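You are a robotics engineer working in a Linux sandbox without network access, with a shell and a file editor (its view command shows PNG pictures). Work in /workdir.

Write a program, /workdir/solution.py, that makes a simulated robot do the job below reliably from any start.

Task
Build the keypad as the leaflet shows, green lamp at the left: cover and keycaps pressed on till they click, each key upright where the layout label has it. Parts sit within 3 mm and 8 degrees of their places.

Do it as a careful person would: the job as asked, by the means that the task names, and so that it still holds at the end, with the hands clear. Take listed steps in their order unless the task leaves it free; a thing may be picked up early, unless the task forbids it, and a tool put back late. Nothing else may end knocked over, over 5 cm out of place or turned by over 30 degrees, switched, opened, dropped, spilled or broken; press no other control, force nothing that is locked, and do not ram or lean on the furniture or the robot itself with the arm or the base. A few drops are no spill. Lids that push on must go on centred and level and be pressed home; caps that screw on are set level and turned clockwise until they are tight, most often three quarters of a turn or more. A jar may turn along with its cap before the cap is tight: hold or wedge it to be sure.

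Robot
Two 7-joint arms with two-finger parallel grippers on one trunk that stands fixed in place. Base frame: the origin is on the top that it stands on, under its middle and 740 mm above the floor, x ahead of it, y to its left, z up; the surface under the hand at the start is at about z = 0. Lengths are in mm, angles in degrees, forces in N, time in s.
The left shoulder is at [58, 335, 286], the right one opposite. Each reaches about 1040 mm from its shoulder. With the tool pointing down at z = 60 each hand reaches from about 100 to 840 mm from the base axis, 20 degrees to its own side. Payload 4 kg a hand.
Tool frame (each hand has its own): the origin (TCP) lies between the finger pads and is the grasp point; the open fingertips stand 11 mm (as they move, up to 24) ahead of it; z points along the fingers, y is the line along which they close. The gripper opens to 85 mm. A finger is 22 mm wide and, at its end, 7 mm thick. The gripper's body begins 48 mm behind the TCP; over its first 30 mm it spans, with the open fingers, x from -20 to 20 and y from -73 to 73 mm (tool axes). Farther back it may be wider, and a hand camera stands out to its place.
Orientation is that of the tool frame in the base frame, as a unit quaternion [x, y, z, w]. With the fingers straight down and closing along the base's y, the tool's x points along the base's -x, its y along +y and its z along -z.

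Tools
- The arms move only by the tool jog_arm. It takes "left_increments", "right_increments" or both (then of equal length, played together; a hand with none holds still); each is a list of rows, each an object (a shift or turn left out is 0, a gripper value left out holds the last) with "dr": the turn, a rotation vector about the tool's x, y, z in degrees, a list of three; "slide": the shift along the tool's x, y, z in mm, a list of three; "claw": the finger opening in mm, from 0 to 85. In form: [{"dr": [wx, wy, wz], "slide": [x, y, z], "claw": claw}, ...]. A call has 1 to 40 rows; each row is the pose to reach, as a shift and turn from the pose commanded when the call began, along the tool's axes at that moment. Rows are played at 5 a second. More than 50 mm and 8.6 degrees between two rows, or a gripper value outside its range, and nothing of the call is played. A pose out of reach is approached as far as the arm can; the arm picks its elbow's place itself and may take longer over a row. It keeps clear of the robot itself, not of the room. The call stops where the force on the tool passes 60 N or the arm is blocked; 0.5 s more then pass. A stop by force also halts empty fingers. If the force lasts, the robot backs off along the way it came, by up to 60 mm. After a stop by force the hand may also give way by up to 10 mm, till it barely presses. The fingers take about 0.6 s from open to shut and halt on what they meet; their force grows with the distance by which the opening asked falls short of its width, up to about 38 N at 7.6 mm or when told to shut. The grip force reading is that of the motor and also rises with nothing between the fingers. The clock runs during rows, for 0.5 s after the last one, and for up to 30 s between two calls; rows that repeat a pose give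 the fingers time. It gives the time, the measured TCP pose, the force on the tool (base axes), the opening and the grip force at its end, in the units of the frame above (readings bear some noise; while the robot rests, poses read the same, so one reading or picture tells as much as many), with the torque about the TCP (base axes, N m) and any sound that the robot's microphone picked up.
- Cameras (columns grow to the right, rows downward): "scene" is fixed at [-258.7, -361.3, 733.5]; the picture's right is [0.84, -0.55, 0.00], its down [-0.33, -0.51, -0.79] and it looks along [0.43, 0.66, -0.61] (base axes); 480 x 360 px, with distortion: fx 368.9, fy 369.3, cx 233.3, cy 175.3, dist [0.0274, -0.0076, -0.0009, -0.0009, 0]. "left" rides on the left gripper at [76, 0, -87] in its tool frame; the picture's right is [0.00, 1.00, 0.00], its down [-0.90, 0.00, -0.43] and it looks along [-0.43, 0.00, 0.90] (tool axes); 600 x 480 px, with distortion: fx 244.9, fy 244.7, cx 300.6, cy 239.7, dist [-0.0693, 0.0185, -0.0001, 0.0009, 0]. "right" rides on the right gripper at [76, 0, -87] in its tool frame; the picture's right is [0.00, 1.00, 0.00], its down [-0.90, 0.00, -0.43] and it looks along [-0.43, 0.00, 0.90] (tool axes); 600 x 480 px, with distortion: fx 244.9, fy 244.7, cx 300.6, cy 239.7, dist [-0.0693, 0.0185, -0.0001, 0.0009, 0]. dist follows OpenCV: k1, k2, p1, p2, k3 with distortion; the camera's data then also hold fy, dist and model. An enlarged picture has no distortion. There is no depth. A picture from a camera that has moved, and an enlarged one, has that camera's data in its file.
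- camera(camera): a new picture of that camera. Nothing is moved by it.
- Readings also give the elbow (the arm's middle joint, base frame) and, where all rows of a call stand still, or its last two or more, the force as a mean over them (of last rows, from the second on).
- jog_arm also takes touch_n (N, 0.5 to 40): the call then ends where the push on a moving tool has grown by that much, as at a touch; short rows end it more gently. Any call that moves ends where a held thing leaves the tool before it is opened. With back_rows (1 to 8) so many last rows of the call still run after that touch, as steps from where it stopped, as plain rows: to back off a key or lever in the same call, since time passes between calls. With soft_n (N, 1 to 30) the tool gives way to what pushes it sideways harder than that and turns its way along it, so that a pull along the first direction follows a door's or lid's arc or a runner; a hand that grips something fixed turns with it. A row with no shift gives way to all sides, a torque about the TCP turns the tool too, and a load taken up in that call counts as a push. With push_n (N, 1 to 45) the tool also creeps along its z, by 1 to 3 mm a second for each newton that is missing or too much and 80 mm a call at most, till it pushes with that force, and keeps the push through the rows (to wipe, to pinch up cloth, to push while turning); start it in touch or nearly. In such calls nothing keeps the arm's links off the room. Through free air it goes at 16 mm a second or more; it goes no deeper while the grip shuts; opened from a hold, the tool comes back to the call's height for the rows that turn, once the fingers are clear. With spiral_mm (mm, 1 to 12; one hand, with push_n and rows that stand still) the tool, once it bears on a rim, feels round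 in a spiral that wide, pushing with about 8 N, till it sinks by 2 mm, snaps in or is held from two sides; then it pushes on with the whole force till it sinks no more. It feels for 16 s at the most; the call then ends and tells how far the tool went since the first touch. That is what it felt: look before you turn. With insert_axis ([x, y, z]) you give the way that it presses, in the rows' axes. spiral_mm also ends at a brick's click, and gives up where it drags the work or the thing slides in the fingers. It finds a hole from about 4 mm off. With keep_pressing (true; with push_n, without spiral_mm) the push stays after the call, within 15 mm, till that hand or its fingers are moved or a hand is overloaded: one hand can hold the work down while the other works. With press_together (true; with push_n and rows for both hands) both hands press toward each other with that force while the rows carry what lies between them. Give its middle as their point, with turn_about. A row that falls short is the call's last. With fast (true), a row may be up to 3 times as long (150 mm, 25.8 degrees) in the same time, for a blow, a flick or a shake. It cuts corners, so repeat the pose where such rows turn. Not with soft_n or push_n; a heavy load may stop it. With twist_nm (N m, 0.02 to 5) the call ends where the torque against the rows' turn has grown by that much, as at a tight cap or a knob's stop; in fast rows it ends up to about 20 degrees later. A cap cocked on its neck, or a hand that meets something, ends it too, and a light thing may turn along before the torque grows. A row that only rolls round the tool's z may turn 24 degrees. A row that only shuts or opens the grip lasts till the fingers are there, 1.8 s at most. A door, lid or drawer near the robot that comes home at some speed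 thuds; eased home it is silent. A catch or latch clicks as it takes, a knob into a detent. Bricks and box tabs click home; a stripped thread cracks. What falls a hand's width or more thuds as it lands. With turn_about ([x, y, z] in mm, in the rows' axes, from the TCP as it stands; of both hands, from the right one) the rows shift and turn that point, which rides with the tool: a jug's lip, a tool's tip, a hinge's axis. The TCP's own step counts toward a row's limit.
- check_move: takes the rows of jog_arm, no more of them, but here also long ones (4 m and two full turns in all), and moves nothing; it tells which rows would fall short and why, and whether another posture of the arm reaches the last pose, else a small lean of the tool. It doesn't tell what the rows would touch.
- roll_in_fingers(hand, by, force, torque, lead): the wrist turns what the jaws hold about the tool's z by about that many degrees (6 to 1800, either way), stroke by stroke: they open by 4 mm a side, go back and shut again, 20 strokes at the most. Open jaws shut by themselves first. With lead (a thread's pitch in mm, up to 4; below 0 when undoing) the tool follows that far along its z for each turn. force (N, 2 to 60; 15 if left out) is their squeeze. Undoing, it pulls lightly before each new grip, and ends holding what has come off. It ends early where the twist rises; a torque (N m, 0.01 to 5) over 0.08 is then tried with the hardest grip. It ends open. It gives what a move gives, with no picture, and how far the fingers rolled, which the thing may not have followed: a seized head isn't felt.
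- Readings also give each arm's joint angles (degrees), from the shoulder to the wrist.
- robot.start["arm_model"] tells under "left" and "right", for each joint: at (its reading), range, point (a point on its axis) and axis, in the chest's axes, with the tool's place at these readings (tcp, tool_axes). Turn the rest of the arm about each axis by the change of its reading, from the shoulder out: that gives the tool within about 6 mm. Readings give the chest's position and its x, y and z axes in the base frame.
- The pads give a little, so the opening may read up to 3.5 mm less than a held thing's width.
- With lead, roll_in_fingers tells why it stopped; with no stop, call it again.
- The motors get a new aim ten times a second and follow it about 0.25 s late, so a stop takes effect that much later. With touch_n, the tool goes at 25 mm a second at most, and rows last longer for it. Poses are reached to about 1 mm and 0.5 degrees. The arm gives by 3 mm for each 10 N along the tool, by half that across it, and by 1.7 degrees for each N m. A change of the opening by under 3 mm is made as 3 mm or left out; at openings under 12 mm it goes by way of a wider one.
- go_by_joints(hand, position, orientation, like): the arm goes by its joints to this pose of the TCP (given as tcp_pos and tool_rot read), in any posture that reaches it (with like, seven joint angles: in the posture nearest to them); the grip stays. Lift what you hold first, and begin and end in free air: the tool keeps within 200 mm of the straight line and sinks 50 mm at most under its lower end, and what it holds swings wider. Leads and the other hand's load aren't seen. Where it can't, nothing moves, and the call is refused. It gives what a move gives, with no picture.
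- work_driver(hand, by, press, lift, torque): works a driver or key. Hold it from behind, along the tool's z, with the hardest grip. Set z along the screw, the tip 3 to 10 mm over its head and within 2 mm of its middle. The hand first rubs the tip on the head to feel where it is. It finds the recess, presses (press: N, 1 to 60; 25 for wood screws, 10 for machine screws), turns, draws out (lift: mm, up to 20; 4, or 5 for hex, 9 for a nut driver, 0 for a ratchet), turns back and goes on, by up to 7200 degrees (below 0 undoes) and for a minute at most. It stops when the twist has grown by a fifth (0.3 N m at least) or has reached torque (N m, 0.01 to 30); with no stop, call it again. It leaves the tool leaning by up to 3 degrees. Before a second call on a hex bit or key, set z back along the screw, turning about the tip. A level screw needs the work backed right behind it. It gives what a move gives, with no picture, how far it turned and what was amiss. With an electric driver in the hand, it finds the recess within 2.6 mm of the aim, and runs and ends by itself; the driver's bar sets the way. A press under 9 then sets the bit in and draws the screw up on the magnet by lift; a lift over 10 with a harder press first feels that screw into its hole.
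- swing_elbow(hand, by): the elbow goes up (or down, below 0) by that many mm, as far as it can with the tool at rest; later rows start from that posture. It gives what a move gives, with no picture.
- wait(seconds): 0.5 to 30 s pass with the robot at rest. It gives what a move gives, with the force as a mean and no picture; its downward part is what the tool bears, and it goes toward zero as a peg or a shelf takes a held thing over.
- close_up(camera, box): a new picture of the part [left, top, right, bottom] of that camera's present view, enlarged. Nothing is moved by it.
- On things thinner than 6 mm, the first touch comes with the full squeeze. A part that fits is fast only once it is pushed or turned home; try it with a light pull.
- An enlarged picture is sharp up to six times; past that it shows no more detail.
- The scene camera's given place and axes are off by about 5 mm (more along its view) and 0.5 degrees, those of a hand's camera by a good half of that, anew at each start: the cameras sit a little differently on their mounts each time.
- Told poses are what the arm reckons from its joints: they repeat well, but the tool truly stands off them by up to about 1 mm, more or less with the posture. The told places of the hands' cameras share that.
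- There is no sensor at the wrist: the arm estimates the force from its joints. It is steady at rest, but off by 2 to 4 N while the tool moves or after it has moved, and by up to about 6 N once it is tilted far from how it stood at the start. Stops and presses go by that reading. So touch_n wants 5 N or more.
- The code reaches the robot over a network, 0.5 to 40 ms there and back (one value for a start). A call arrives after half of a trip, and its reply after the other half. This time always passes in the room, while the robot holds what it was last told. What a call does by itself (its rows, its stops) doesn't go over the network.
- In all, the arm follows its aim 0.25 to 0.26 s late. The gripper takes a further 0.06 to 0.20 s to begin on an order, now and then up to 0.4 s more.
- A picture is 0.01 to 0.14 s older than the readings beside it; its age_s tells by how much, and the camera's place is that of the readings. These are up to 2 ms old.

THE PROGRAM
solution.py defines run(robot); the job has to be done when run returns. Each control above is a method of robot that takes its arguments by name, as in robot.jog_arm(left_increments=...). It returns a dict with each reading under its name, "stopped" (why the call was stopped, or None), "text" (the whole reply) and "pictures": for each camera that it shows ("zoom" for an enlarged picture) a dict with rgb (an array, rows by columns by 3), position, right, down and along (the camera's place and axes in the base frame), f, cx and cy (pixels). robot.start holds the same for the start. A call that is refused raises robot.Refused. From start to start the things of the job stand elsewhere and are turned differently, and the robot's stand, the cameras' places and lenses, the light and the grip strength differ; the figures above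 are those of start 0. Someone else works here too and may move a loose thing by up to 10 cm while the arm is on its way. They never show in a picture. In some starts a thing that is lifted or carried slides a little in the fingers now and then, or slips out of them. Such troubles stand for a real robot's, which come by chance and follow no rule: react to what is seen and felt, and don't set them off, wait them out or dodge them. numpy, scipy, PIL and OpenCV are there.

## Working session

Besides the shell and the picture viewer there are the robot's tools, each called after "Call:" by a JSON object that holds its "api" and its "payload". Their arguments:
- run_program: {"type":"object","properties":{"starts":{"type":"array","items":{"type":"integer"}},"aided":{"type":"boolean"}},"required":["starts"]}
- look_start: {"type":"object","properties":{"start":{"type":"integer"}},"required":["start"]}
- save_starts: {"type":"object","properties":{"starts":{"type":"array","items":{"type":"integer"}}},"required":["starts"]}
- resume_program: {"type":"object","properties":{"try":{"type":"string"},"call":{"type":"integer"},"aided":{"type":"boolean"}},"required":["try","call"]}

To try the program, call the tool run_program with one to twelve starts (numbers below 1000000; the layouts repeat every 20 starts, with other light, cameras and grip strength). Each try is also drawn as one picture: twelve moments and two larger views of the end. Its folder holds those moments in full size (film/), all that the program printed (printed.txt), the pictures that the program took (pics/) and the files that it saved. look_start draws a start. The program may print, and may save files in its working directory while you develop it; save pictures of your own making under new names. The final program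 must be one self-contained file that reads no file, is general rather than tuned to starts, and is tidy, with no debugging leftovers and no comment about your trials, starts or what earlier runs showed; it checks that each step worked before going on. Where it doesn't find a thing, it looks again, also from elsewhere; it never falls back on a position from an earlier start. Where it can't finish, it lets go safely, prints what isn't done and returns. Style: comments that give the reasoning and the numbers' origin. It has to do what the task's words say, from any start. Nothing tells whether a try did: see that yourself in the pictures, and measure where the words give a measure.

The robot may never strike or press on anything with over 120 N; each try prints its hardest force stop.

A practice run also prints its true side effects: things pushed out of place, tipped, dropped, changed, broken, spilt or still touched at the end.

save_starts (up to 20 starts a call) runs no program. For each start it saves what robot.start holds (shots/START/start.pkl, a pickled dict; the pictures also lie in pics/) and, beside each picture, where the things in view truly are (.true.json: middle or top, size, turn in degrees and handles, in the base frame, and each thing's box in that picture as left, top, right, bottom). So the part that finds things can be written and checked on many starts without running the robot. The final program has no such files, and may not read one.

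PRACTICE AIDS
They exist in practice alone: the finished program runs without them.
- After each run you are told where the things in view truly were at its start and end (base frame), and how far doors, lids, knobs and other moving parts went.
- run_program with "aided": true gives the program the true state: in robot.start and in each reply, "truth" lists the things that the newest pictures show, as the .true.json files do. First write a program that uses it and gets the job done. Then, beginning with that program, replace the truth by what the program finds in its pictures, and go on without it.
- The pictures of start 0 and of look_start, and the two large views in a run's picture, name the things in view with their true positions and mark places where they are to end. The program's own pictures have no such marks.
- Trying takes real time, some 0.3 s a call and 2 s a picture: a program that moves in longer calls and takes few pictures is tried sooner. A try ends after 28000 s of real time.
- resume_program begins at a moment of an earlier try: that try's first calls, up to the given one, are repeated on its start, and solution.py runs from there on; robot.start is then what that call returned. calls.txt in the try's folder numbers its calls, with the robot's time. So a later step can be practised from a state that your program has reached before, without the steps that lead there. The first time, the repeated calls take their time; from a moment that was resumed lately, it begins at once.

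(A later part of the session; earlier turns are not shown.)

```bash
cd /workdir && cat src/20_vision.py
```

```text
# -------------------------------------------------------------------- seeing

def camera_pose(picture):
    """The camera's pose as the robot tells it (x right, y down, z along the view)."""
    pose = np.eye(4)
    axes = np.c_[picture["right"], picture["down"], picture["along"]]
    pose[:3, :3] = Rotation.from_matrix(axes).as_matrix()
    pose[:3, 3] = picture["position"]
    return pose


class Lens:
    """Maps points in a camera's frame to pixels."""

    def __init__(self, picture):
        self.focal = np.array([picture["f"], picture.get("fy", picture["f"])])
        # The given centre counts from the picture's corner, OpenCV from its first pixel.
        self.centre = np.array([picture["cx"], picture["cy"]]) - 0.5
        self.dist = picture.get("dist", np.zeros(5))
        self.size = np.array(picture["rgb"].shape[1::-1])

    def pixels(self, points):
        depth = np.maximum(points[..., 2], 1.0)
        x, y = points[..., 0] / depth, points[..., 1] / depth
        k1, k2, p1, p2, k3 = self.dist
        r2 = np.minimum(x * x + y * y, 4.0)     # far outside the picture the series fails
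        gain = 1 + r2 * (k1 + r2 * (k2 + r2 * k3))
        return self.centre + self.focal * np.stack(
            [x * gain + 2 * p1 * x * y + p2 * (r2 + 2 * x * x),
             y * gain + 2 * p2 * x * y + p1 * (r2 + 2 * y * y)], axis=-1)


class View:
    """A hand camera's picture, with its pose and what blocks its sight."""

    def __init__(self, picture, mount_error, gain, tool, opening):
        self.rgb = picture["rgb"].astype(np.float32) * np.float32(gain)
        self.lens = Lens(picture)
        self.told = camera_pose(picture)
        self.pose = self.told @ mount_error
        self.tool = tool
        # Boxes round the palm and, on each side, the finger and its linkage.
        inner, tip = opening / 2, tip_ahead(opening)
        self.blinds = [(tool, (-24, -50, -100), (22, 50, -57))]
        for side in (1, -1):
            self.blinds += [
                (tool, (-12, side * (inner - 0.5), tip - 42), (12, side * (inner + 13), tip + 1)),
                (tool, (-21, side * (inner + 1), -100), (21, side * 80, tip - 36))]

    def pixels(self, points):
        return self.lens.pixels(moved(np.linalg.inv(self.pose), points))

    def shows(self, points, border=1.0):
        uv = self.pixels(points)
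        shown = ((uv >= border) & (uv <= self.lens.size - 1 - border)).all(axis=-1)
        for pose, corner, opposite in self.blinds:
            inverse = np.linalg.inv(pose)
            eye = moved(inverse, self.pose[:3, 3])
            ray = moved(inverse, points) - eye + 1e-9
            first, second = (corner - eye) / ray, (opposite - eye) / ray
            enters = np.minimum(first, second).max(axis=-1)
            leaves = np.maximum(first, second).min(axis=-1)
            shown &= (enters > np.minimum(leaves, 1.0)) | (leaves < 0)
        return shown

    def sample(self, uv):
        uv = np.atleast_2d(uv).astype(np.float32)
        table = uv.reshape(len(uv), -1, 2)
        colours = cv2.remap(self.rgb, table, None, cv2.INTER_LINEAR, borderMode=cv2.BORDER_REPLICATE)
        return colours.reshape(uv.shape[:-1] + (3,))

    def colours(self, points):
        return self.sample(self.pixels(points))


def likeness(rgb, colour):
    """1 for this colour, falling to 0 for others.

    Shadows and gloss change the brightness by a third or so but hardly the
    ratios between the channels, so these count three times as much.
    """
    ratio = np.log((rgb + 4.0) / (np.asarray(colour) + 4.0))
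    red, blue = ratio[..., 0] - ratio[..., 1], ratio[..., 2] - ratio[..., 1]
    return np.exp(-0.5 * ((red ** 2 + blue ** 2) / 0.13 ** 2 + (ratio.mean(axis=-1) / 0.4) ** 2))


def find_edges(view, pose, outline, depth, rim, reach):
    """Looks for the real edge up to `reach` mm to either side of each point of an outline.

    Gives the points that are in sight, and for each the edge's pixel, the
    outward direction there, the pixels per mm, and whether there is an edge.
    """
    outline = outline[view.shows(moved(pose, outline[:, :3]), border=5)]
    if len(outline) < 8:
        return outline[:0], np.zeros((0, 2)), np.zeros((0, 2)), np.zeros(0), np.zeros(0, bool)
    points = moved(pose, outline[:, :3])
    uv = view.pixels(points)
    along = unit(view.pixels(moved(pose, outline[:, :3] + outline[:, 3:])) - uv)
    out = np.c_[-along[:, 1], along[:, 0]]
    scale = view.lens.focal[0] / ((points - view.pose[:3, 3]) @ view.pose[:3, 2])
    span = np.clip(reach * scale, 1.5, 40.0)[:, None]
    foot = view.pixels(moved(pose, outline[:, :3] - (0, 0, depth)))
    flank = np.maximum(((foot - uv) * out).sum(axis=1), rim * scale)[:, None, None]

    # Colours across the outline in steps of half a pixel, averaged a little along it.
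    steps = np.arange(-2 * np.ceil(span.max()) - 8, 2 * np.ceil(span.max()) + 9) / 2
    line = uv[:, None] + steps[:, None] * out[:, None]
    profile = np.mean([view.sample(line + k * along[:, None]) for k in (-1.5, 0, 1.5)], axis=0)
    slope = np.linalg.norm(gaussian_filter1d(profile, 1.5, axis=1, order=1), axis=2)

    # An edge counts if it has the face's colour 2.5 px inside and another one outside.
    # The hand's shadow darkens stretches of the face by up to a half.
    within = view.sample(uv - (span + 3) * out) + 1
    face = np.median(within, axis=0)
    light = median_filter(within.sum(axis=1), 11, mode="nearest") / face.sum()
    face = face * np.clip(light, 0.5, 1.3)[:, None, None]
    size = np.linalg.norm(face, axis=2) + 30
    inside, outside = np.roll(profile, 5, axis=1), np.roll(profile, -5, axis=1)
    like_face = np.exp(-(np.linalg.norm(inside - face, axis=2) / (0.27 * size)) ** 2)
    # The foot of the part's flank (`depth` high) is an edge too, and so is a `rim`
    # of what lies under it; but these have a change of shade just further in.
    shade = np.linalg.norm(view.sample(line - (flank + 2.5) * out[:, None])
                           - view.sample(line - 2.5 * out[:, None]), axis=2)
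    like_face *= np.exp(-(shade / (0.12 * size)) ** 2)
    usable = ((slope >= np.roll(slope, 1, axis=1)) & (slope > np.roll(slope, -1, axis=1))
              & (np.abs(steps) <= span) & (like_face > 0.2)
              & (np.linalg.norm(inside - outside, axis=2) > 0.07 * size))
    merit = usable * np.sqrt(slope) * like_face * np.exp(-0.5 * (steps / span) ** 2)
    rows, best = np.arange(len(uv)), np.clip(merit.argmax(axis=1), 1, len(steps) - 2)
    before, peak, after = (slope[rows, best + k] for k in (-1, 0, 1))
    vertex = np.clip(0.5 * (before - after) / np.minimum(before - 2 * peak + after, -1e-6), -1, 1)
    edges = uv + (steps[best] + vertex / 2)[:, None] * out
    return outline, edges, out, scale, usable[rows, best]


def fit(views, outlines, placing, spread, reach):
    """Finds the numbers x for which placing(x, view) lays the outlines on the pictures' edges.

    `outlines` holds each outline with its depth and rim for find_edges().
    `spread` tells how far from 0 each number is expected, `reach` how far off
    the edges may be at first. The reach shrinks from round to round, and points
    that miss by much count less and less. Gives x, the points in sight, and
    which of them lie on an edge in the end.
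    """
    spread = np.asarray(spread, float)
    x = np.zeros(len(spread))
    reaches = [r for r in reach * 0.6 ** np.arange(8) if r > 1.0] + [0.9, 0.7]
    for reach in reaches:
        found = [(view, *find_edges(view, placing(x, view), *outline, reach))
                 for view in views for outline in outlines]

        def misses(x):
            return np.concatenate([
                ((view.pixels(moved(placing(x, view), points[:, :3])) - edges) * out).sum(axis=1)
                / scale for view, points, edges, out, scale, _ in found])

        is_edge = np.concatenate([entry[-1] for entry in found])
        miss = misses(x)
        slopes = np.stack([(misses(x + 1e-3 * step) - miss) / 1e-3
                           for step in np.diag(spread)], axis=1)
        for softness in (reach / 2, reach / 3, reach / 4):
            # Neighbouring points err alike, so each is trusted to 1 mm only, not to 0.1.
            weight = is_edge / (1 + (miss / softness) ** 2)
            step = np.linalg.solve(slopes.T * weight @ slopes + np.eye(len(x)),
                                   -(slopes.T * weight) @ miss - x / np.maximum(spread, 1e-9))
            x, miss = x + step * spread, miss + slopes @ step
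    scales = np.concatenate([entry[4] for entry in found])
    on_edge = is_edge & (np.abs(miss) < np.maximum(0.5, 0.8 / scales))
    return x, np.vstack([entry[1] for entry in found]), on_edge


def face_colour(view, part, pose):
    """The colour that a part shows just inside its outline."""
    points = moved(pose, part.outline[:, :3] * (0.96, 0.88, 1))
    shown = view.shows(points)
    return np.median(view.colours(points)[shown], axis=0) if shown.any() else np.zeros(3)


def measure(view, part, guess, spread, reach, width=1.0):
    """A part's pose near a guess, or None if the picture does not bear it out.

    `spread` is the guess's error in frame()'s six numbers. A `width` under 1
    is for a sheet that is squeezed to about that share of its width.
    """
    def placing(x, _):
        return guess @ frame(*x[:6]) @ np.diag([1, width + x[6], 1, 1])

    outline, rim = part.outline, 0.0
    if part in SHEETS:      # the plate stands out from them by 3.2 mm
        outline = np.vstack([outline] + [hole(x, y, part.top, HOLE_RADIUS) for x, y in HOLES])
        rim = 3.2 * width
    x, points, on_edge = fit([view], [(outline, part.top, rim)], placing,
                             [*spread, 0.1 * (width < 1)], reach)
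    # Both sides and an end have to be there. What is seen flatter than 1 in 3 is too
    # crowded to tell.
    sight = unit(view.pose[:3, 3] - moved(placing(x, view), points[:, :3]))
    telling = (sight[:, 2] > 0.33) & (abs(points[:, :2]) > np.subtract(part.half, 0.01)).any(axis=1)
    sides = [on_edge[telling & (points[:, 3 + axis] * sign > 0.99)].sum()
             for axis in (0, 1) for sign in (1, -1)]
    if min(sides[:2]) < 8 or max(sides[2:]) < 6 or on_edge[telling].mean() < 0.5:
        return None
    if likeness(face_colour(view, part, placing(x, view)), part.colour) < 0.15:
        return None
    return guess @ frame(*x[:6])


def mark_contrast(view, part, pose):
    """Above 0 if the part's marks are where this pose has them, below 0 if at the other end."""
    marks = np.array([grid(x + np.linspace(-1.5, 1.5, 3), y + np.linspace(-1.5, 1.5, 3), part.top)
                      for x, y in part.marks]).reshape(-1, 3)
    colour = face_colour(view, part, pose)
    like = []
    for turned in (pose, pose @ frame(yaw=180)):
        points = moved(turned, marks)
        points = points[view.shows(points)]
        like.append(likeness(view.colours(points), colour).mean() if len(points) else np.nan)
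    return np.nan_to_num(like[0] - like[1]) * (1 if part.solid else -1)


def confirm(view, part, guess):
    """A part's pose near a rough guess that may be the wrong way round, or None."""
    pose = measure(view, part, guess, (10, 10, 6, 5, 2, 2), 8)
    contrast = 0 if pose is None else mark_contrast(view, part, pose)
    if abs(contrast) < 0.25:
        return None
    return pose if contrast > 0 else pose @ frame(yaw=180)


def search(view, part, level, middle, radius):
    """Poses in which the picture shows a part lying at about this height, the likeliest first.

    The picture is redrawn as seen from above, and a box of the part's size is
    slid and turned over it: it has to be full of the part's colour, with little
    of that colour round it.
    """
    step = 3.0
    ticks = np.arange(-radius - 150, radius + 151, step)
    points = grid(middle[0] + ticks, middle[1] + ticks, level + part.top)
    rgb = view.colours(points)
    like = likeness(rgb, part.colour) + (likeness(rgb, PAPER) if part is JIG else 0)
    like = (like * view.shows(points)).astype(np.float32)
    inner = 2 * np.round(np.divide(part.half, step) - 0.5).astype(int) + 1
    outer = inner + 8
    best, best_yaw = np.zeros_like(like), np.zeros_like(like)
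    for yaw in range(0, 180, 3):
        turn = cv2.getRotationMatrix2D(((len(ticks) - 1) / 2,) * 2, yaw, 1.0)
        upright = cv2.warpAffine(like, turn, like.shape)
        within, around = (cv2.boxFilter(upright, -1, tuple(size), normalize=False)
                          for size in (inner, outer))
        score = within / inner.prod() - (around - within) / (outer.prod() - inner.prod())
        score = cv2.warpAffine(score, turn, like.shape, flags=cv2.WARP_INVERSE_MAP + cv2.INTER_LINEAR)
        best_yaw[score > best] = yaw
        best = np.maximum(best, score)
    peaks = ((best == maximum_filter(best, 15)) & (best > 0.15)
             & (np.hypot(*np.meshgrid(ticks, ticks)) <= radius))
    for index in sorted(zip(*np.nonzero(peaks)), key=lambda index: -best[index])[:4]:
        pose = confirm(view, part, frame(*points[index][:2], level, best_yaw[index]))
        if pose is not None:
            yield pose


JIG_OUTLINES = [(JIG.outline, JIG.top, 0.0), (LABEL, 0.0, 0.0)]


def cell_shift(view, jig, other_view, other_jig, cell):
    """How far from a cell of the label one view shows the print that the other has there, or None."""
    step, reach = 0.5, 24       # 12 mm to each side: just short of the next cell's half
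    ticks = np.arange(-2 * reach, 2 * reach + 1) * step
    wide = cell + grid(ticks, ticks)
    narrow = wide[reach:-reach, reach:-reach]
    scores = cv2.matchTemplate(view.colours(moved(jig, wide)),
                               other_view.colours(moved(other_jig, narrow)), cv2.TM_CCOEFF_NORMED)
    shift = narrow[np.unravel_index(scores.argmax(), scores.shape)] - cell
    return shift if scores.max() > 0.7 and view.shows(moved(jig, narrow + shift)).all() else None


def calibrate(views, sighting):
    """The error of a camera's told mount and the jig's pose, from views of it from several sides.

    The mount's error turns with the hand while the jig stays, which tells the
    two apart. The first view shows the whole jig at the pose `sighting`. The
    label's print, which has no look-alikes, ties the other views to that one
    closely enough for the edges to be told apart.
    """
    x, y, _, yaw, _, _ = numbers(sighting)
    jig = frame(x, y, 0, yaw)
    # The mount's spreads are from the robot's description; the jig stands on the table.
    spread = np.array([4, 4, 8, 0.5, 0.5, 0.5, 10, 10, 0.15, 3])
    ties = [(views[0], corner, views[0].pixels(moved(sighting, corner))) for corner in JIG.box()[1::2]]

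    def placing(x, view):
        return view.pose @ between(view.told @ frame(*x[:6]), jig @ frame(*x[6:]))

    def misses(x):
        poses = {view: placing(x, view) for view in views}
        return np.concatenate([x / spread] + [view.pixels(moved(poses[view], point)) - pixel
                                              for view, point, pixel in ties])

    rough = least_squares(misses, 0 * spread).x
    for view in views[1:]:
        for cell in CELLS:
            shift = cell_shift(view, placing(rough, view), views[0], sighting, cell)
            if shift is not None:
                ties.append((view, cell, view.pixels(moved(placing(rough, view), cell + shift))))
        rough = least_squares(misses, rough, loss="soft_l1").x
    x, _, on_edge = fit(views, JIG_OUTLINES, lambda x, view: placing(rough + x, view), spread, 1.6)
    if len({view for view, _, _ in ties}) < 3 or on_edge.mean() < 0.6:
        raise Setback("the pictures of the jig do not agree")
    return frame(*(rough + x)[:6]), jig @ frame(*(rough + x)[6:])


def sight_jig(view, jig):
    """The jig's pose as this view has it, which differs a little with the arm's posture."""
    x, _, _ = fit([view], JIG_OUTLINES, lambda x, _: jig @ frame(*x), (1.2, 1.2, 0.5, 0.2), 2.6)
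    return jig @ frame(*x)


class Legends:
    """The keys' legends as the label shows them, to find and tell the keys by.

    A key bears its cell's glyph at 0.68 of the size, 0.9 mm above its middle,
    with a bar under it. The bar tells 6 from 9, and a key from other print.
    """
    STEP = 0.4
    TICKS = np.arange(-18, 19) * STEP
    TURNS = np.arange(0, 360, 6)

    def __init__(self, view, jig):
        spots = grid(self.TICKS, self.TICKS)
        self.disc = np.linalg.norm(spots, axis=-1) <= 7.25   # on the top at any turn
        x, y, _ = spots[self.disc].T
        self.shading = np.linalg.qr(np.c_[x ** 0, x, y].astype(np.float32))[0]
        self.colours, self.patterns = [], []
        turned = np.array([moved(frame(yaw=-turn), spots[self.disc]) for turn in self.TURNS])
        x, y = turned[..., 0], turned[..., 1]
        bar = np.clip((3.15 - abs(x)) / 0.6 + 0.5, 0, 1) * np.clip((0.45 - abs(y + 5.23)) / 0.6 + 0.5, 0, 1)
        for middle in CELLS:
            cell = jig @ frame(*middle)
            on_label = np.clip((turned - (-0.1, 0.9, 0)) / 0.68, -9.5, 9.5)
            if not view.shows(moved(cell, on_label[0])).all():
                raise Setback("the label is partly hidden")
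            rgb = view.colours(moved(cell, on_label))
            self.colours.append(np.median(rgb[0], axis=0))
            grey = rgb.mean(axis=-1) - self.colours[-1].mean()
            self.patterns.append(grey / max(np.percentile(grey, [2, 98]), key=abs) + bar)
        self.patterns = unit(self.flatten(np.array(self.patterns))).astype(np.float32)
        self.bar = bar

    def flatten(self, samples):
        """The samples without their mean and the gentle shading that gloss lays over them."""
        return samples - samples @ self.shading @ self.shading.T

    @staticmethod
    def tint(colour):
        """The colour's hue, near 0 for white; gloss adds only white, so it stays."""
        hue = colour - colour.mean()
        return hue / (np.linalg.norm(hue) + 25)

    def match(self, view, plane, radius, swing=180):
        """Reads a key that stands within `radius` and `swing` degrees of this pose, in its plane.

        Gives for each slot how well the print agrees with its legend (up to 1),
        the doubt that colour and bar cast on that, and the pose if it is that key.
        """
        count, side = int(radius / self.STEP), len(self.TICKS)
        ticks = np.arange(-count - side // 2, count + side // 2 + 1) * self.STEP
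        rgb = view.colours(moved(plane, grid(ticks, ticks, KEY.top)))
        windows = np.lib.stride_tricks.sliding_window_view(rgb, self.disc.shape, axis=(0, 1))
        windows = self.flatten(windows[..., self.disc])
        # Gloss can make a key brighter than its matt print, or just as bright. So the
        # legend may show in any mix of the channels that stands out from the grain.
        mixing = windows @ windows.swapaxes(-1, -2)
        grain = 0.01 * np.trace(mixing, axis1=-2, axis2=-1) + 4 * self.disc.sum()
        windows = np.linalg.inv(np.linalg.cholesky(
            mixing + grain[..., None, None] * np.eye(3)).astype(np.float32)) @ windows
        turns = np.flatnonzero(abs(wrap(self.TURNS)) <= swing)
        turns = turns[np.argsort(wrap(self.TURNS[turns]))]
        scores, doubts, poses = [], [], []
        for patterns, colour in zip(self.patterns, self.colours):
            mixes = np.tensordot(patterns[turns], windows, axes=(1, 3))
            table = np.linalg.norm(mixes, axis=-1)
            turn, v, u = index = np.unravel_index(table.argmax(), table.shape)
            fine = np.array(index, float)
            for axis in range(3):       # the top of a parabola through the neighbours
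                line = table[index[:axis] + (slice(None),) + index[axis + 1:]]
                before, peak, after = line.take(index[axis] + np.arange(-1, 2), mode="wrap")
                fine[axis] += np.clip(0.5 * (before - after) / min(before - 2 * peak + after, -1e-6), -1, 1)
            face = np.median(rgb[v:v + side, u:u + side][self.disc], axis=0)
            bar = self.bar[turns[turn]]
            barred = unit(mixes[index]) @ windows[v, u] @ bar > 0.25 * (patterns[turns[turn]] @ bar)
            scores.append(table[index])
            doubts.append(0.25 * (np.linalg.norm(self.tint(face) - self.tint(colour)) + (not barred)))
            poses.append(plane @ frame((fine[2] - count) * self.STEP, (fine[1] - count) * self.STEP,
                                       0, self.TURNS[turns[0]] + fine[0] * self.TURNS[1]))
        return np.array(scores), np.array(doubts), poses

    def scan(self, view, floor):
        """match() for every spot of fine print over this grid of points, 0.7 mm apart."""
        tops = floor + (0, 0, KEY.top)
        grey = np.log(view.colours(tops).mean(axis=-1) + 20)
        strokes = np.abs(cv2.GaussianBlur(grey, (0, 0), 0.7) - cv2.GaussianBlur(grey, (0, 0), 2.0))
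        busy = cv2.GaussianBlur(strokes, (0, 0), 6.0)
        spots = (busy == maximum_filter(busy, 17)) & (busy > 0.012)
        shown = view.shows(tops[spots], border=10)
        busiest = np.argsort(-busy[spots][shown])[:70]
        return [self.match(view, frame(*spot), 6.0) for spot in floor[spots][shown][busiest]]
```

```bash
cd /workdir && cat src/30_hand.py
```

```text
# -------------------------------------------------------------------- moving
#
# An "aim" is x, y, z of the TCP, the hand's yaw and its pitch. At yaw 0 the
# camera is on the robot's side of the hand; a pitch below 0 leans the wrist
# toward the camera's side. The yaw is not wrapped, as the wrist has its stops.

UPPER_ARM, FOREARM, WRIST_TO_TCP = 421.0, 314.5, 309.5      # from the arm model
POSTS = np.array([[60, 330, 55], [60, -330, 55], [10, 0, 60]])  # x, y, radius: columns, mast
# Balls (x, y, z, radius in the tool's frame) round fingers, knuckles, camera and wrist.
HAND_BALLS = np.array([[0, 25, 0, 20], [0, -25, 0, 20], [0, 42, -62, 30], [0, -42, -62, 30],
                       [76, 0, -100, 32], [0, 0, -160, 50], [0, 0, -300, 65]], float)
CAMERA_MOUNT = frame(76, 0, -87, pitch=-25.5) @ frame(yaw=90)   # from the robot's description
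LEAFLET_TOP = 275.0
FREE_HEIGHT = 90.0      # TCP height at which open fingers clear the keypad by 15 mm


def tool_axes(yaw, pitch):
    """The tool's rotation matrices for arrays of yaw and pitch."""
    cy, sy, cp, sp = (f(np.radians(angle)) for angle in (yaw, pitch) for f in (np.cos, np.sin))
    return np.stack([np.stack([-cp * cy, -sy, -sp * cy], axis=-1),
                     np.stack([-cp * sy, cy, -sp * sy], axis=-1),
                     np.stack([sp, 0 * sp, -cp], axis=-1)], axis=-2)


def tool_at(aim):
    tool = frame(*aim[:3])
    tool[:3, :3] = tool_axes(aim[3], aim[4])
    return tool


def aim_for(tool, near_yaw):
    """The aim for a tool pose; of the yaws that mean the same, the one nearest to near_yaw."""
    yaw = np.degrees(np.arctan2(-tool[0, 1], tool[1, 1]))
    return np.r_[tool[:3, 3], near_yaw + wrap(yaw - near_yaw),
                 np.degrees(np.arctan2(tool[2, 0], -tool[2, 2]))]


def raised(aim, by):
    return aim + (0, 0, by, 0, 0)


def corner_angle(first, second, opposite):
    """The angle between two sides of a triangle, in radians."""
    return np.arccos(np.clip((first ** 2 + second ** 2 - opposite ** 2) / (2 * first * second), -1, 1))


class Link:
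    """The robot with its newest readings and all that it has heard."""

    def __init__(self, robot):
        self.robot, self.readings, self.sounds = robot, robot.start, []

    def call(self, control, **arguments):
        try:
            reply = getattr(self.robot, control)(**arguments)
        except self.robot.Refused as refusal:
            raise Setback(f"{control} was refused: {refusal}") from None
        if "left_tcp_pos" in reply:
            self.readings = reply
        self.sounds += str(reply.get("heard") or "").replace(",", " ").split()
        return reply

    @property
    def latched(self):
        """Whether something was heard to snap home, and not to pop out again."""
        return [sound for sound in self.sounds if sound in ("snap", "pop")][-1:] == ["snap"]


class Hand:
    def __init__(self, link, side):
        self.link, self.side = link, side
        self.sign = 1 if side == "left" else -1
        self.shoulder = np.array([60.0, 330.0 * self.sign, 286.0])
        self.lens = Lens(link.call("camera", camera=side)["pictures"][side])
        self.mount_error, self.gain = np.eye(4), np.ones(3)
        self.jig = None         # as this arm finds it: each stands up to 1 mm off its readings
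        self.leaflet = 380.0    # x from which on tall things may stand
        self.load = np.zeros((0, 4))    # balls round what it holds
        self.random = np.random.default_rng(0)

    def reading(self, name):
        return self.link.readings[f"{self.side}_{name}"]

    @property
    def tool(self):
        tool = frame(*self.reading("tcp_pos"))
        tool[:3, :3] = Rotation.from_quat(self.reading("tool_rot")).as_matrix()
        return tool

    @property
    def aim(self):
        # The last joint is at 0 when the camera points away from the shoulder.
        x, y, _ = self.reading("tcp_pos") - self.shoulder
        heading = np.degrees(np.arctan2(y, x))
        return aim_for(self.tool, heading - 180 - self.sign * self.reading("joint angles")[6])

    # --- planning

    def aim_for(self, tool, thing=np.eye(4)):
        """The aim for a tool pose, with the yaw that is within the wrist's stops.

        An aim has no roll; leaving that out does not move `thing`, a pose in the tool's frame.
        """
        x, y, _ = tool[:3, 3] - WRIST_TO_TCP * tool[:3, 2] - self.shoulder
        aim = aim_for(tool, np.degrees(np.arctan2(y, x)) - 180)
        aim[:3] += (tool @ thing - tool_at(aim) @ thing)[:3, 3]
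        return aim

    def margins(self, aims, load=None):
        """For each aim, the room (about in mm) that is left to each of the arm's limits."""
        axes = tool_axes(aims[..., 3], aims[..., 4])
        across, fingers = axes[..., 1], axes[..., 2]
        wrist = aims[..., :3] - WRIST_TO_TCP * fingers - self.shoulder
        span, flat = np.linalg.norm(wrist, axis=-1), np.linalg.norm(wrist[..., :2], axis=-1)

        # The wrist's joints with the elbow up: the bend stops at 117, the twist at 175 degrees.
        heading, rise = np.arctan2(wrist[..., 1], wrist[..., 0]), np.arctan2(wrist[..., 2], flat)
        slope = rise - corner_angle(span, FOREARM, UPPER_ARM)
        forearm = np.stack([np.cos(slope) * np.cos(heading), np.cos(slope) * np.sin(heading),
                            np.sin(slope)], axis=-1)
        bend = np.degrees(np.arccos(np.clip((forearm * fingers).sum(axis=-1), -1, 1)))
        hinge = np.cross(forearm, fingers)
        twist = np.degrees(np.arctan2((np.cross(across, hinge) * fingers).sum(axis=-1),
                                      (hinge * across).sum(axis=-1)))
        upright = aims[..., 3] - np.degrees(heading)
        twist = np.maximum(abs(upright + 180), abs(upright + wrap(twist - upright) + 180))

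        # Near the upright, the upper arm's two turning joints line up and may swap their parts.
        lean = 90 - np.degrees(rise + corner_angle(span, UPPER_ARM, FOREARM))

        # The arm must pass the mast, and hand and load the posts and the leaflet,
        # which leans back by 1 in 2.
        mast = POSTS[2, :2] - self.shoulder[:2]
        share = np.clip(wrist[..., :2] @ mast / flat ** 2, 0, 1)[..., None]
        to_mast = np.linalg.norm(share * wrist[..., :2] - mast, axis=-1)
        balls = np.vstack([HAND_BALLS, self.load if load is None else load])
        x, y, z = np.moveaxis(aims[..., :3, None] + axes @ balls[:, :3].T, -2, 0)
        to_posts = [(np.hypot(x - px, y - py) - radius - balls[:, 3]).min(axis=-1)
                    for px, py, radius in POSTS]
        to_leaflet = np.maximum(0.89 * (self.leaflet + 0.5 * z - x), z - LEAFLET_TOP) - balls[:, 3]
        # The wrist reaches 235 to 730 mm from the shoulder.
        return np.stack([span - 255, 712 - span, 3 * (110 - bend), 2 * (160 - twist), 5 * (lean - 10),
                         to_mast - 90, *to_posts, to_leaflet.min(axis=-1)], axis=-1)

    def effort(self, start, aims):
        """About the number of rows that it takes to get there."""
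        way = aims - start
        return np.hypot(np.linalg.norm(way[..., :3], axis=-1) / 45,
                        np.linalg.norm(way[..., 3:], axis=-1) / 8)

    def route(self, start, goal, load=None):
        """The straight way if it is free, else the shortest of many ways with a bend or two.

        A loaded hand keeps its pitch, so that the load stays level. Where an end
        is already close to a limit, the way may come just as close to it.
        """
        load = self.load if load is None else load
        floor = np.minimum(self.margins(np.array([start, goal]), load).min(axis=0) - 2, 0)
        scatter = np.array([130, 130, 0, 50, 0 if len(load) else 12])
        for bends, tries in ((0, 1), (1, 300), (2, 1200)):
            ways = np.tile(np.linspace(start, goal, bends + 2), (tries, 1, 1))
            ways[:, 1:-1] += (self.random.normal(size=(tries, bends, 5)) * scatter
                              * self.random.uniform(0.1, 1.3, size=(tries, 1, 1)))
            samples = np.linspace(ways[:, :-1], ways[:, 1:], 18)
            free = ((self.margins(samples, load) >= floor).all(axis=(0, 2, 3))
                    & (abs(ways[..., 4]) < 40).all(axis=1))
            if free.any():
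                return min(ways[free], key=lambda way: self.effort(way[:-1], way[1:]).sum())
        return None

    def vantage(self, points, distance, unlike=(), lean=10):
        """An aim from which the camera sees all these points past the fingers, or None.

        It looks from another side than the aims in `unlike`, and if it can at the
        pitch `lean`: at 10 degrees it looks straight down.
        """
        yaw, pitch, far = (a.ravel() for a in np.meshgrid(
            np.arange(-480.0, 120, 15), [10.0, -3, 22, -16], distance * np.array([1, 1.2, 1.5])))
        axes = tool_axes(yaw, pitch)
        # The part of the picture that is free of the fingers is 16 degrees above its middle.
        sight = axes @ (-np.sin(np.radians(9.5)), 0, np.cos(np.radians(9.5)))
        eye = points.mean(axis=0) - far[:, None] * sight
        aims = np.c_[eye - axes @ CAMERA_MOUNT[:3, 3], yaw, pitch]
        x, y, z = np.moveaxis((points - eye[:, None]) @ axes @ CAMERA_MOUNT[:3, :3], -1, 0)
        seen = ((abs(x) < 1.1 * z) & (y > -0.92 * z) & (y < 0.12 * z)).all(axis=1)
        room = self.margins(aims).min(axis=-1)
        cost = (self.effort(self.aim, aims) + 0.8 * abs(pitch - lean) + 60 * far / distance
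                + 0.3 * np.clip(40 - room, 0, None))
        for other in unlike:
            cost += 90 * np.exp(-(wrap(yaw - other[3]) / 70) ** 2 - ((pitch - other[4]) / 40) ** 2)
        cost[~seen | (room < 0) | (aims[:, 2] < FREE_HEIGHT)] = np.inf
        return aims[cost.argmin()] if np.isfinite(cost.min()) else None

    # --- acting

    def jog(self, rows, **guard):
        """Plays the rows; False if they ended at the touch that was asked for."""
        reply = self.link.call("jog_arm", **{f"{self.side}_increments": rows}, **guard)
        if reply["stopped"] and not (guard and "changed by" in reply["stopped"]):
            raise Setback(reply["stopped"])
        return not reply["stopped"]

    def path(self, aims, step):
        """A row's aim for every `step` mm or 8 degrees on straight lines through these aims."""
        path = [self.aim]
        for aim in aims:
            way = aim - path[-1]
            count = max(np.linalg.norm(way[:3]) / step, np.linalg.norm(way[3:]) / 8)
            path += list(np.linspace(path[-1], aim, int(count) + 2)[1:])
        return path[1:]

    def follow(self, path, claw=None, **guard):
        """Plays a path and comes to rest; False at a touch.

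        Rows count from the pose last commanded. Taking the measured pose for
        that makes every call correct what the last one missed.
        """
        rows, tool = [], self.tool
        for aim in [*path, path[-1]]:
            shift = between(tool, tool_at(aim))
            turn = Rotation.from_matrix(shift[:3, :3]).as_rotvec(degrees=True)
            rows.append({"slide": shift[:3, 3].tolist(), "dr": turn.tolist(),
                         **({} if claw is None else {"claw": claw})})
        if not self.jog(rows, **guard):
            return False
        if abs(self.aim - path[-1]).max() > 6:
            raise Setback(f"the {self.side} arm fell short of its aim")
        return True

    def go(self, *aims, claw=None, step=15.0, **guard):
        """A short move through these aims; False at a touch."""
        return self.follow(self.path(aims, step), claw, **guard)

    def settle(self, aim):
        """Goes to a nearby aim, and corrects for the joints' friction, which leaves up to 1 mm."""
        for _ in range(4):
            self.go(aim)
            if (abs(self.aim - aim) <= (0.35, 0.35, 0.6, 0.15, 0.3)).all():
                return

    def lift(self, by, step=15.0, **guard):
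        """Straight up or down from the pose commanded; False if it ended at a touch."""
        count = min(int(abs(by) / step) + 1, 39)
        heights = [*np.linspace(0, by, count + 1)[1:], by]
        return self.jog([{"slide": (self.tool[2, :3] * z).tolist()} for z in heights], **guard)

    def feel_down(self, depth, step=0.7):
        """Down by this much, or till it touches; True if it did.

        The arm follows 0.25 s late, so at 0.7 mm a row it pushes 3 N further than it felt.
        """
        return not self.lift(-depth, step, touch_n=6)

    def feel_round(self):
        """Feels in a spiral for the place where what is held sinks in, pushing with 8 N."""
        reply = self.link.call("jog_arm", **{f"{self.side}_increments": [{}] * 2},
                               push_n=8, spiral_mm=5, insert_axis=(-self.tool[2, :3]).tolist())
        if "left the tool" in (reply["stopped"] or ""):
            raise Setback(reply["stopped"])

    def claw(self, opening):
        self.jog([{"claw": opening}] * 2)

    def raise_elbow(self):
        """The elbow drifts sideways on long ways; the arm's reach is reckoned with it on top."""
        tool = self.tool
        axis = unit(tool[:3, 3] - WRIST_TO_TCP * tool[:3, 2] - self.shoulder)
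        elbow, top = (unit(np.cross(axis, way)) for way in (self.reading("elbow") - self.shoulder, (0, 0, 1)))
        if elbow @ top < np.cos(np.radians(12)):
            self.link.call("swing_elbow", hand=self.side, by=300)

    def travel(self, goal, height=FREE_HEIGHT, claw=None):
        """Up to this height if below it, over to the goal, and down to it."""
        start, end = self.aim, goal.copy()
        start[2], end[2] = max(start[2], height), max(end[2], height)
        way = self.route(start, end)
        if way is None:
            raise Setback(f"there is no free way for the {self.side} arm")
        path = self.path([*way, goal], 45)
        for leg in np.array_split(path, len(path) // 14 + 1):
            if self.aim[2] > height - 3:
                self.raise_elbow()
            self.follow(leg, claw)
        self.raise_elbow()

    def park(self):
        """Beside its shoulder, above all on the table and out of the other arm's way."""
        self.travel(np.array([200.0, 730.0 * self.sign, 300.0, -180.0, 0.0]), 200, claw=85)

    def picture(self, points=None):
        """A picture, enlarged round these points if there are any."""
        tool, opening = self.tool, self.reading("width")
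        if points is None:
            picture = self.link.call("camera", camera=self.side)["pictures"][self.side]
        else:
            uv = self.lens.pixels(moved(np.linalg.inv(tool @ CAMERA_MOUNT @ self.mount_error), points))
            uv = np.clip(uv, 0, self.lens.size)
            # Up to six times, with 12 px to spare and in the picture's own shape.
            size = self.lens.size * np.clip(((np.ptp(uv, axis=0) + 24) / self.lens.size).max(), 1 / 6, 1)
            corner = np.clip((uv.min(axis=0) + uv.max(axis=0) - size) / 2, 0, self.lens.size - size)
            box = [int(edge) for edge in (*corner, *(corner + size))]
            picture = self.link.call("close_up", camera=self.side, box=box)["pictures"]["zoom"]
        return View(picture, self.mount_error, self.gain, tool, opening)
```

```bash
cd /workdir && sed -n 1,290p src/40_job.py
```

```text
# ------------------------------------------------------------------ gripping

@dataclass(frozen=True)
class Hold:
    """How a part is taken by its sides."""
    wide: float     # opening to come down over it
    shut: float     # opening asked for
    held: float     # opening that then reads
    loose: float    # opening to let go
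    corner: float   # height of the fingertips' lowest corner over its underside
    looks: tuple    # heights of its underside for the looks before it is set down
    low: float      # the same when it is let go


HOLDS = {
    # Rigid parts get the full 38 N, with the fingertips just clear of the table.
    PLATE: Hold(63, 45, 56, 64, 2.0, (31, 21), 10.5),
    COVER: Hold(63, 45, 56, 64, 2.5, (40, 30), 19.5),
    # 3 mm under its width gives 18 N, which doesn't buckle it. The rack leaves room
    # under the sheets; over the plate the fingertips stop just short of its rim.
    CIRCUIT: Hold(64, 46, 49, 58, -4.0, (40, 29.5), 24.7),
    # The rubber only bears its weight when squeezed to half its width. Its holes are
    # then too narrow for the pins, so it is let go just above them and spreads as it falls.
    DOMES: Hold(64, 24, 25, 62, -4.5, (40, 28.7), 28.7),
    # Held high, and opened by little, the fingers stay clear of the neighbours 9 mm away.
    KEY: Hold(32, 0, 17, 22, 6.5, (41,), 32.0),
}


def tool_on(turn, pitch, along, corner, opening):
    """The tool's pose on a thing, with the fingertips `along` mm from its middle toward the camera.

    The fingertips are 22 mm wide; when pitched, one corner leads.
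    """
    axes, tip = tool_axes(turn, pitch), tip_ahead(opening)
    sin, cos = np.sin(np.radians(pitch)), np.cos(np.radians(pitch))
    x, y, _ = -along * frame(yaw=turn)[:3, 0] - axes @ (-11 * sin, 0, tip)
    return tool_at([x, y, corner + tip * cos + 11 * abs(sin), turn, pitch])


def grips_on(part):
    """The ways to take a part, each with a cost (as rows of travel) for being less sure."""
    hold = HOLDS[part]
    if part is KEY:
        # The more the hand leans toward its camera, the flatter that sees the legend.
        pitches = {10: 0, -12: 0, 20: 5, -22: 10, 30: 14, -32: 25}
        return [(cost, tool_on(turn, pitch, 0, hold.corner, hold.held))
                for turn in (0, 90, 180, 270) for pitch, cost in pitches.items()]
    # 42 mm from the middle is between the rack's bars, and from there the camera
    # sees both ends of the part if the hand leans back by about 20 degrees.
    pitches = {-20: 0, -12: 6, -28: 12, -4: 14, 8: 22, 18: 28, -34: 30}
    return [(cost, tool_on(turn, pitch, 42, hold.corner, hold.held))
            for turn in (0, 180) for pitch, cost in pitches.items()]


def fingertip_on(turn, pitch):
    """The pose of the shut fingers with their leading corner on a point, or just beside it.

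    2.5 mm toward the corner's own side keeps the rest of the tip off the next key.
    """
    sin, cos = np.sin(np.radians(pitch)), np.cos(np.radians(pitch))
    return tool_on(turn, pitch, np.sign(pitch) * (11 * (1 - abs(sin)) * cos - 2.5), 0, 0)


def balls_round(part, grip):
    """Balls in the tool's frame that enclose a part held by this grip."""
    reach = part.half[0] - part.half[1] / 2
    centres = grid(np.linspace(-reach, reach, 7), [0], part.top / 2)[0]
    return np.c_[moved(np.linalg.inv(grip), centres), np.full(7, 1.25 * part.half[1])]


# ------------------------------------------------------------------- the job

TRIES = 10


class Builder:
    def __init__(self, robot):
        self.link = Link(robot)
        self.hands = [Hand(self.link, side) for side in ("left", "right")]
        self.hand = self.hands[0]   # the one at work; the other is parked
        self.jig = None             # roughly; each hand has its own finer pose for it
        self.keypad = NEST          # the keypad's middle on the jig
        self.legends = None
        self.overviews = []         # wide pictures, the newest first
        self.places = {}            # where each long part was last seen or put
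        self.keys = {}              # the same for each slot's key
        self.tray = None
        self.put_back = None        # the aim at which the thing in the hand was picked up
        self.failed = []            # grips that came to nothing on the present part

    # --- looking

    def take(self, hand):
        """Makes this the hand at work."""
        if hand is not self.hand:
            self.hand.park()
            self.hand = hand
        if hand.jig is None and self.jig is not None:
            self.calibrate()

    def look(self, points, distance, unlike=(), zoom=True):
        """A picture of these points from above, by the hand at work if it can; else None."""
        for hand in sorted(self.hands, key=lambda hand: hand is not self.hand):
            if hand.vantage(points, distance, unlike) is not None:
                self.take(hand)
                hand.travel(hand.vantage(points, distance, unlike), claw=85)
                return hand.picture(points if zoom else None)
        return None

    def overview(self, x, y):
        view = self.look(grid([x - 110, x + 110], [y - 250, y + 250]).reshape(-1, 3), 400, zoom=False)
        if view is not None:
            self.overviews.insert(0, view)
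        return view

    def find_jig(self):
        """Looks along the table, at the distance where the arms work best."""
        for x, y in itertools.product((280, 430, 150), (330, -30, 680, -380)):
            view = self.overview(x, y)
            for pose in search(view, JIG, 0, (x, y), 400) if view else ():
                self.jig = pose
                for hand in self.hands:     # the leaflet's foot is 155 mm or more behind the nest
                    hand.leaflet = (pose @ NEST)[0, 3] + 155
                return
        raise Stuck("the jig was not found")

    def calibrate(self):
        """Calibrates the camera of the hand at work on the jig, and reads the label."""
        hand, aims, views, sightings = self.hand, [], [], []

        def view_of(points, distance, lean):
            aim = hand.vantage(points, distance, aims, lean)
            if aim is None:
                return None
            aims.append(aim)
            hand.travel(aim, claw=85)
            return hand.picture(points)

        while len(views) < 3:
            view = view_of(moved(self.jig, JIG.box(12)), 230, 10) if len(aims) < 6 else None
            if view is None:
                raise Setback(f"the {hand.side} camera gets no good view of the jig")
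            pose = measure(view, JIG, self.jig, (10, 10, 6, 3, 1, 1), 10)
            for pose in [pose] if pose is not None else search(view, JIG, 0, self.jig[:3, 3], 30):
                views.append(view)
                sightings.append(pose)
                self.jig = frame(*pose[:2, 3], 0, numbers(pose)[3])
                break
        # Close, leaning views of its two ends tell the camera's turn from the jig's.
        for end in (-1, 1):
            view = view_of(moved(self.jig, grid([70 * end, 155 * end], [-85, 85], JIG.top)).reshape(-1, 3), 130, -16)
            views += [view] if view else []
        hand.mount_error, jig = calibrate(views, sightings)
        # The blank head of the label shows what this camera makes of white.
        blank = moved(jig, grid(np.linspace(-20, 100, 25), [-14, -17], JIG.top))
        for view in views:
            view.pose = view.told @ hand.mount_error
        white = np.median([view.colours(blank) for view in views[:3]], axis=(0, 1, 2))
        hand.gain = hand.gain * PAPER / white
        if self.legends is None:
            aims.clear()
            self.legends = Legends(view_of(moved(jig, LABEL[:, :3]), 150, 10) or views[0], jig)
        hand.jig = self.jig = jig

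    def leads(self, part):
        """Poses at which a long part may lie: the last known, then those in old and new overviews."""
        if part in self.places:
            yield self.places[part]
        middle = self.places.get(part, self.jig)[:2, 3]
        spots = [middle] + sorted(
            (np.array([x, self.jig[1, 3] + y]) for x in (100, 340) for y in (-250, 0, 250, 480)),
            key=lambda spot: np.linalg.norm(spot - middle))
        old = [] if part in self.places else list(self.overviews)
        for view in itertools.chain(old, (self.overview(*spot) for spot in spots)):
            for level in self.levels(part) if view else ():
                for pose in search(view, part, level, self.jig[:3, 3] + (0, 100, 0), 520):
                    x, y, *_ = numbers(between(self.jig, pose))
                    # The label looks like the plate, and another kit lies beyond the tray.
                    if x < 380 and not (part is PLATE and abs(x) < 20 and abs(y + 41) < 12):
                        yield pose

    def levels(self, part):
        """Heights to try: as laid out; once handled, also on the table, the jig and the rack."""
        if part not in self.places:
            return [part.store]
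        return sorted((0, 14, 26), key=lambda level: abs(level - self.places[part][2, 3]))

    def find(self, part):
        """A long part's pose, and the picture from close above that shows it."""
        for lead in self.leads(part):
            view = self.look(moved(lead, part.box(22)), 170)
            if view is None:
                continue
            for pose in itertools.chain([confirm(view, part, lead)],
                                        search(view, part, lead[2, 3], lead[:3, 3], 110)):
                if pose is not None and view.shows(moved(pose, part.outline[:, :3])).mean() > 0.9:
                    self.places[part] = pose
                    return pose, view
        raise Stuck(f"the {part.name} was not found")

    # --- handling

    def plan(self, part, grips, *poses):
        """Of these grips the best one with which a hand can bring a part through these poses."""
        choices = []
        for hand, (cost, grip) in itertools.product(self.hands, grips):
            aims = np.array([hand.aim_for(pose @ grip) for pose in poses])
            room = min(hand.margins(raised(aims, up)).min() for up in (0, 40))
            if room > -10:      # at a pinch: every margin has 15 mm or more to spare
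                cost += (0.3 * hand.effort(np.vstack([hand.aim, aims[:-1]]), aims).sum()
                         + 0.5 * max(30 - room, 0) + 60 * (room < 0) + 40 * (hand is not self.hand)
                         + 20 * sum(np.allclose(grip, other) for other in self.failed))
                choices.append((cost, hand, grip, aims))
        for _, hand, grip, aims in sorted(choices, key=lambda choice: choice[0]):
            aims[:, 2] = FREE_HEIGHT
            if hand.route(aims[0], aims[-1], balls_round(part, grip)) is not None:
                return hand, grip
        raise Setback(f"no hand can reach the {part.name} and its place")

    def seize(self, part, grip, pose):
        """Comes down over a part from just above, grips it and lifts it.

        Gives the grip as it came about.
        """
        hand, hold = self.hand, HOLDS[part]
        aim = hand.aim_for(pose @ grip)
        if not hand.go(raised(aim, 16), aim, step=3, touch_n=9):
            if hand.aim[2] > aim[2] + 2:
                raise Setback(f"the fingers met something over the {part.name}")
            hand.lift(1.0)
        hand.claw(hold.shut)
        self.put_back, hand.load = (part, hand.aim), balls_round(part, grip)
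        # Closing, the fingers draw the part to their middle and square to them.
        slip = between(hand.tool @ np.linalg.inv(grip), pose)[:3, 3]
        slip -= grip[:3, 1] * (slip @ grip[:3, 1])
        hand.lift(12, step=4)
        self.check_grip(part)
        return between(frame(*slip), grip)

    def check_grip(self, part):
        # The dome sheet's squeeze is under 7 N; the others hold the fingers apart.
        gap = self.hand.reading("width") - HOLDS[part].held
        if abs(gap) > 2.5 or self.hand.reading("grasp_force") < 2.5:
            raise Setback(f"the {part.name} is not in the fingers")

    def let_go(self, part):
        self.hand.claw(HOLDS[part].loose)
        self.put_back, self.hand.load = None, np.zeros((0, 4))

    def recover(self):
        """Empties the hand safely: what it still holds goes back to where it was taken."""
        hand = self.hand
        if self.put_back:
            part, aim = self.put_back
            try:
                self.check_grip(part)
                hand.travel(raised(aim, 12))
                hand.feel_down(12)
            except Setback:
                pass
            self.let_go(part)
        hand.lift(max(FREE_HEIGHT - hand.aim[2], 1))

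    def persist(self, what, step):
        """Repeats a step till it finds its work done."""
        self.failed = []
        self.link.sounds.clear()
        for _ in range(TRIES):
            try:
                if step():
                    return
            except Setback as setback:
                print(f"{what}: {setback}; trying again")
                self.recover()
        raise Stuck(f"{what} did not work in {TRIES} tries")

    def press(self, top, grip):
        """Presses on a point with the shut fingertips till something snaps home and stays there.

        The arm gives 1 mm for 3 N, so the depth past the touch sets the force:
        7 mm for about 20 N, then more, up to the 45 N that a push fit may need.
        """
        hand = self.hand
        aim = hand.aim_for(top @ grip)
        for depth in (7, 10, 13):
            hand.go(raised(aim, 12), claw=0)
            hand.go(raised(aim, 2), step=6)
            hand.lift(-2 - depth, step=1.5)
            while not self.link.latched and hand.reading("force")[2] < 44 and depth < 20:
```

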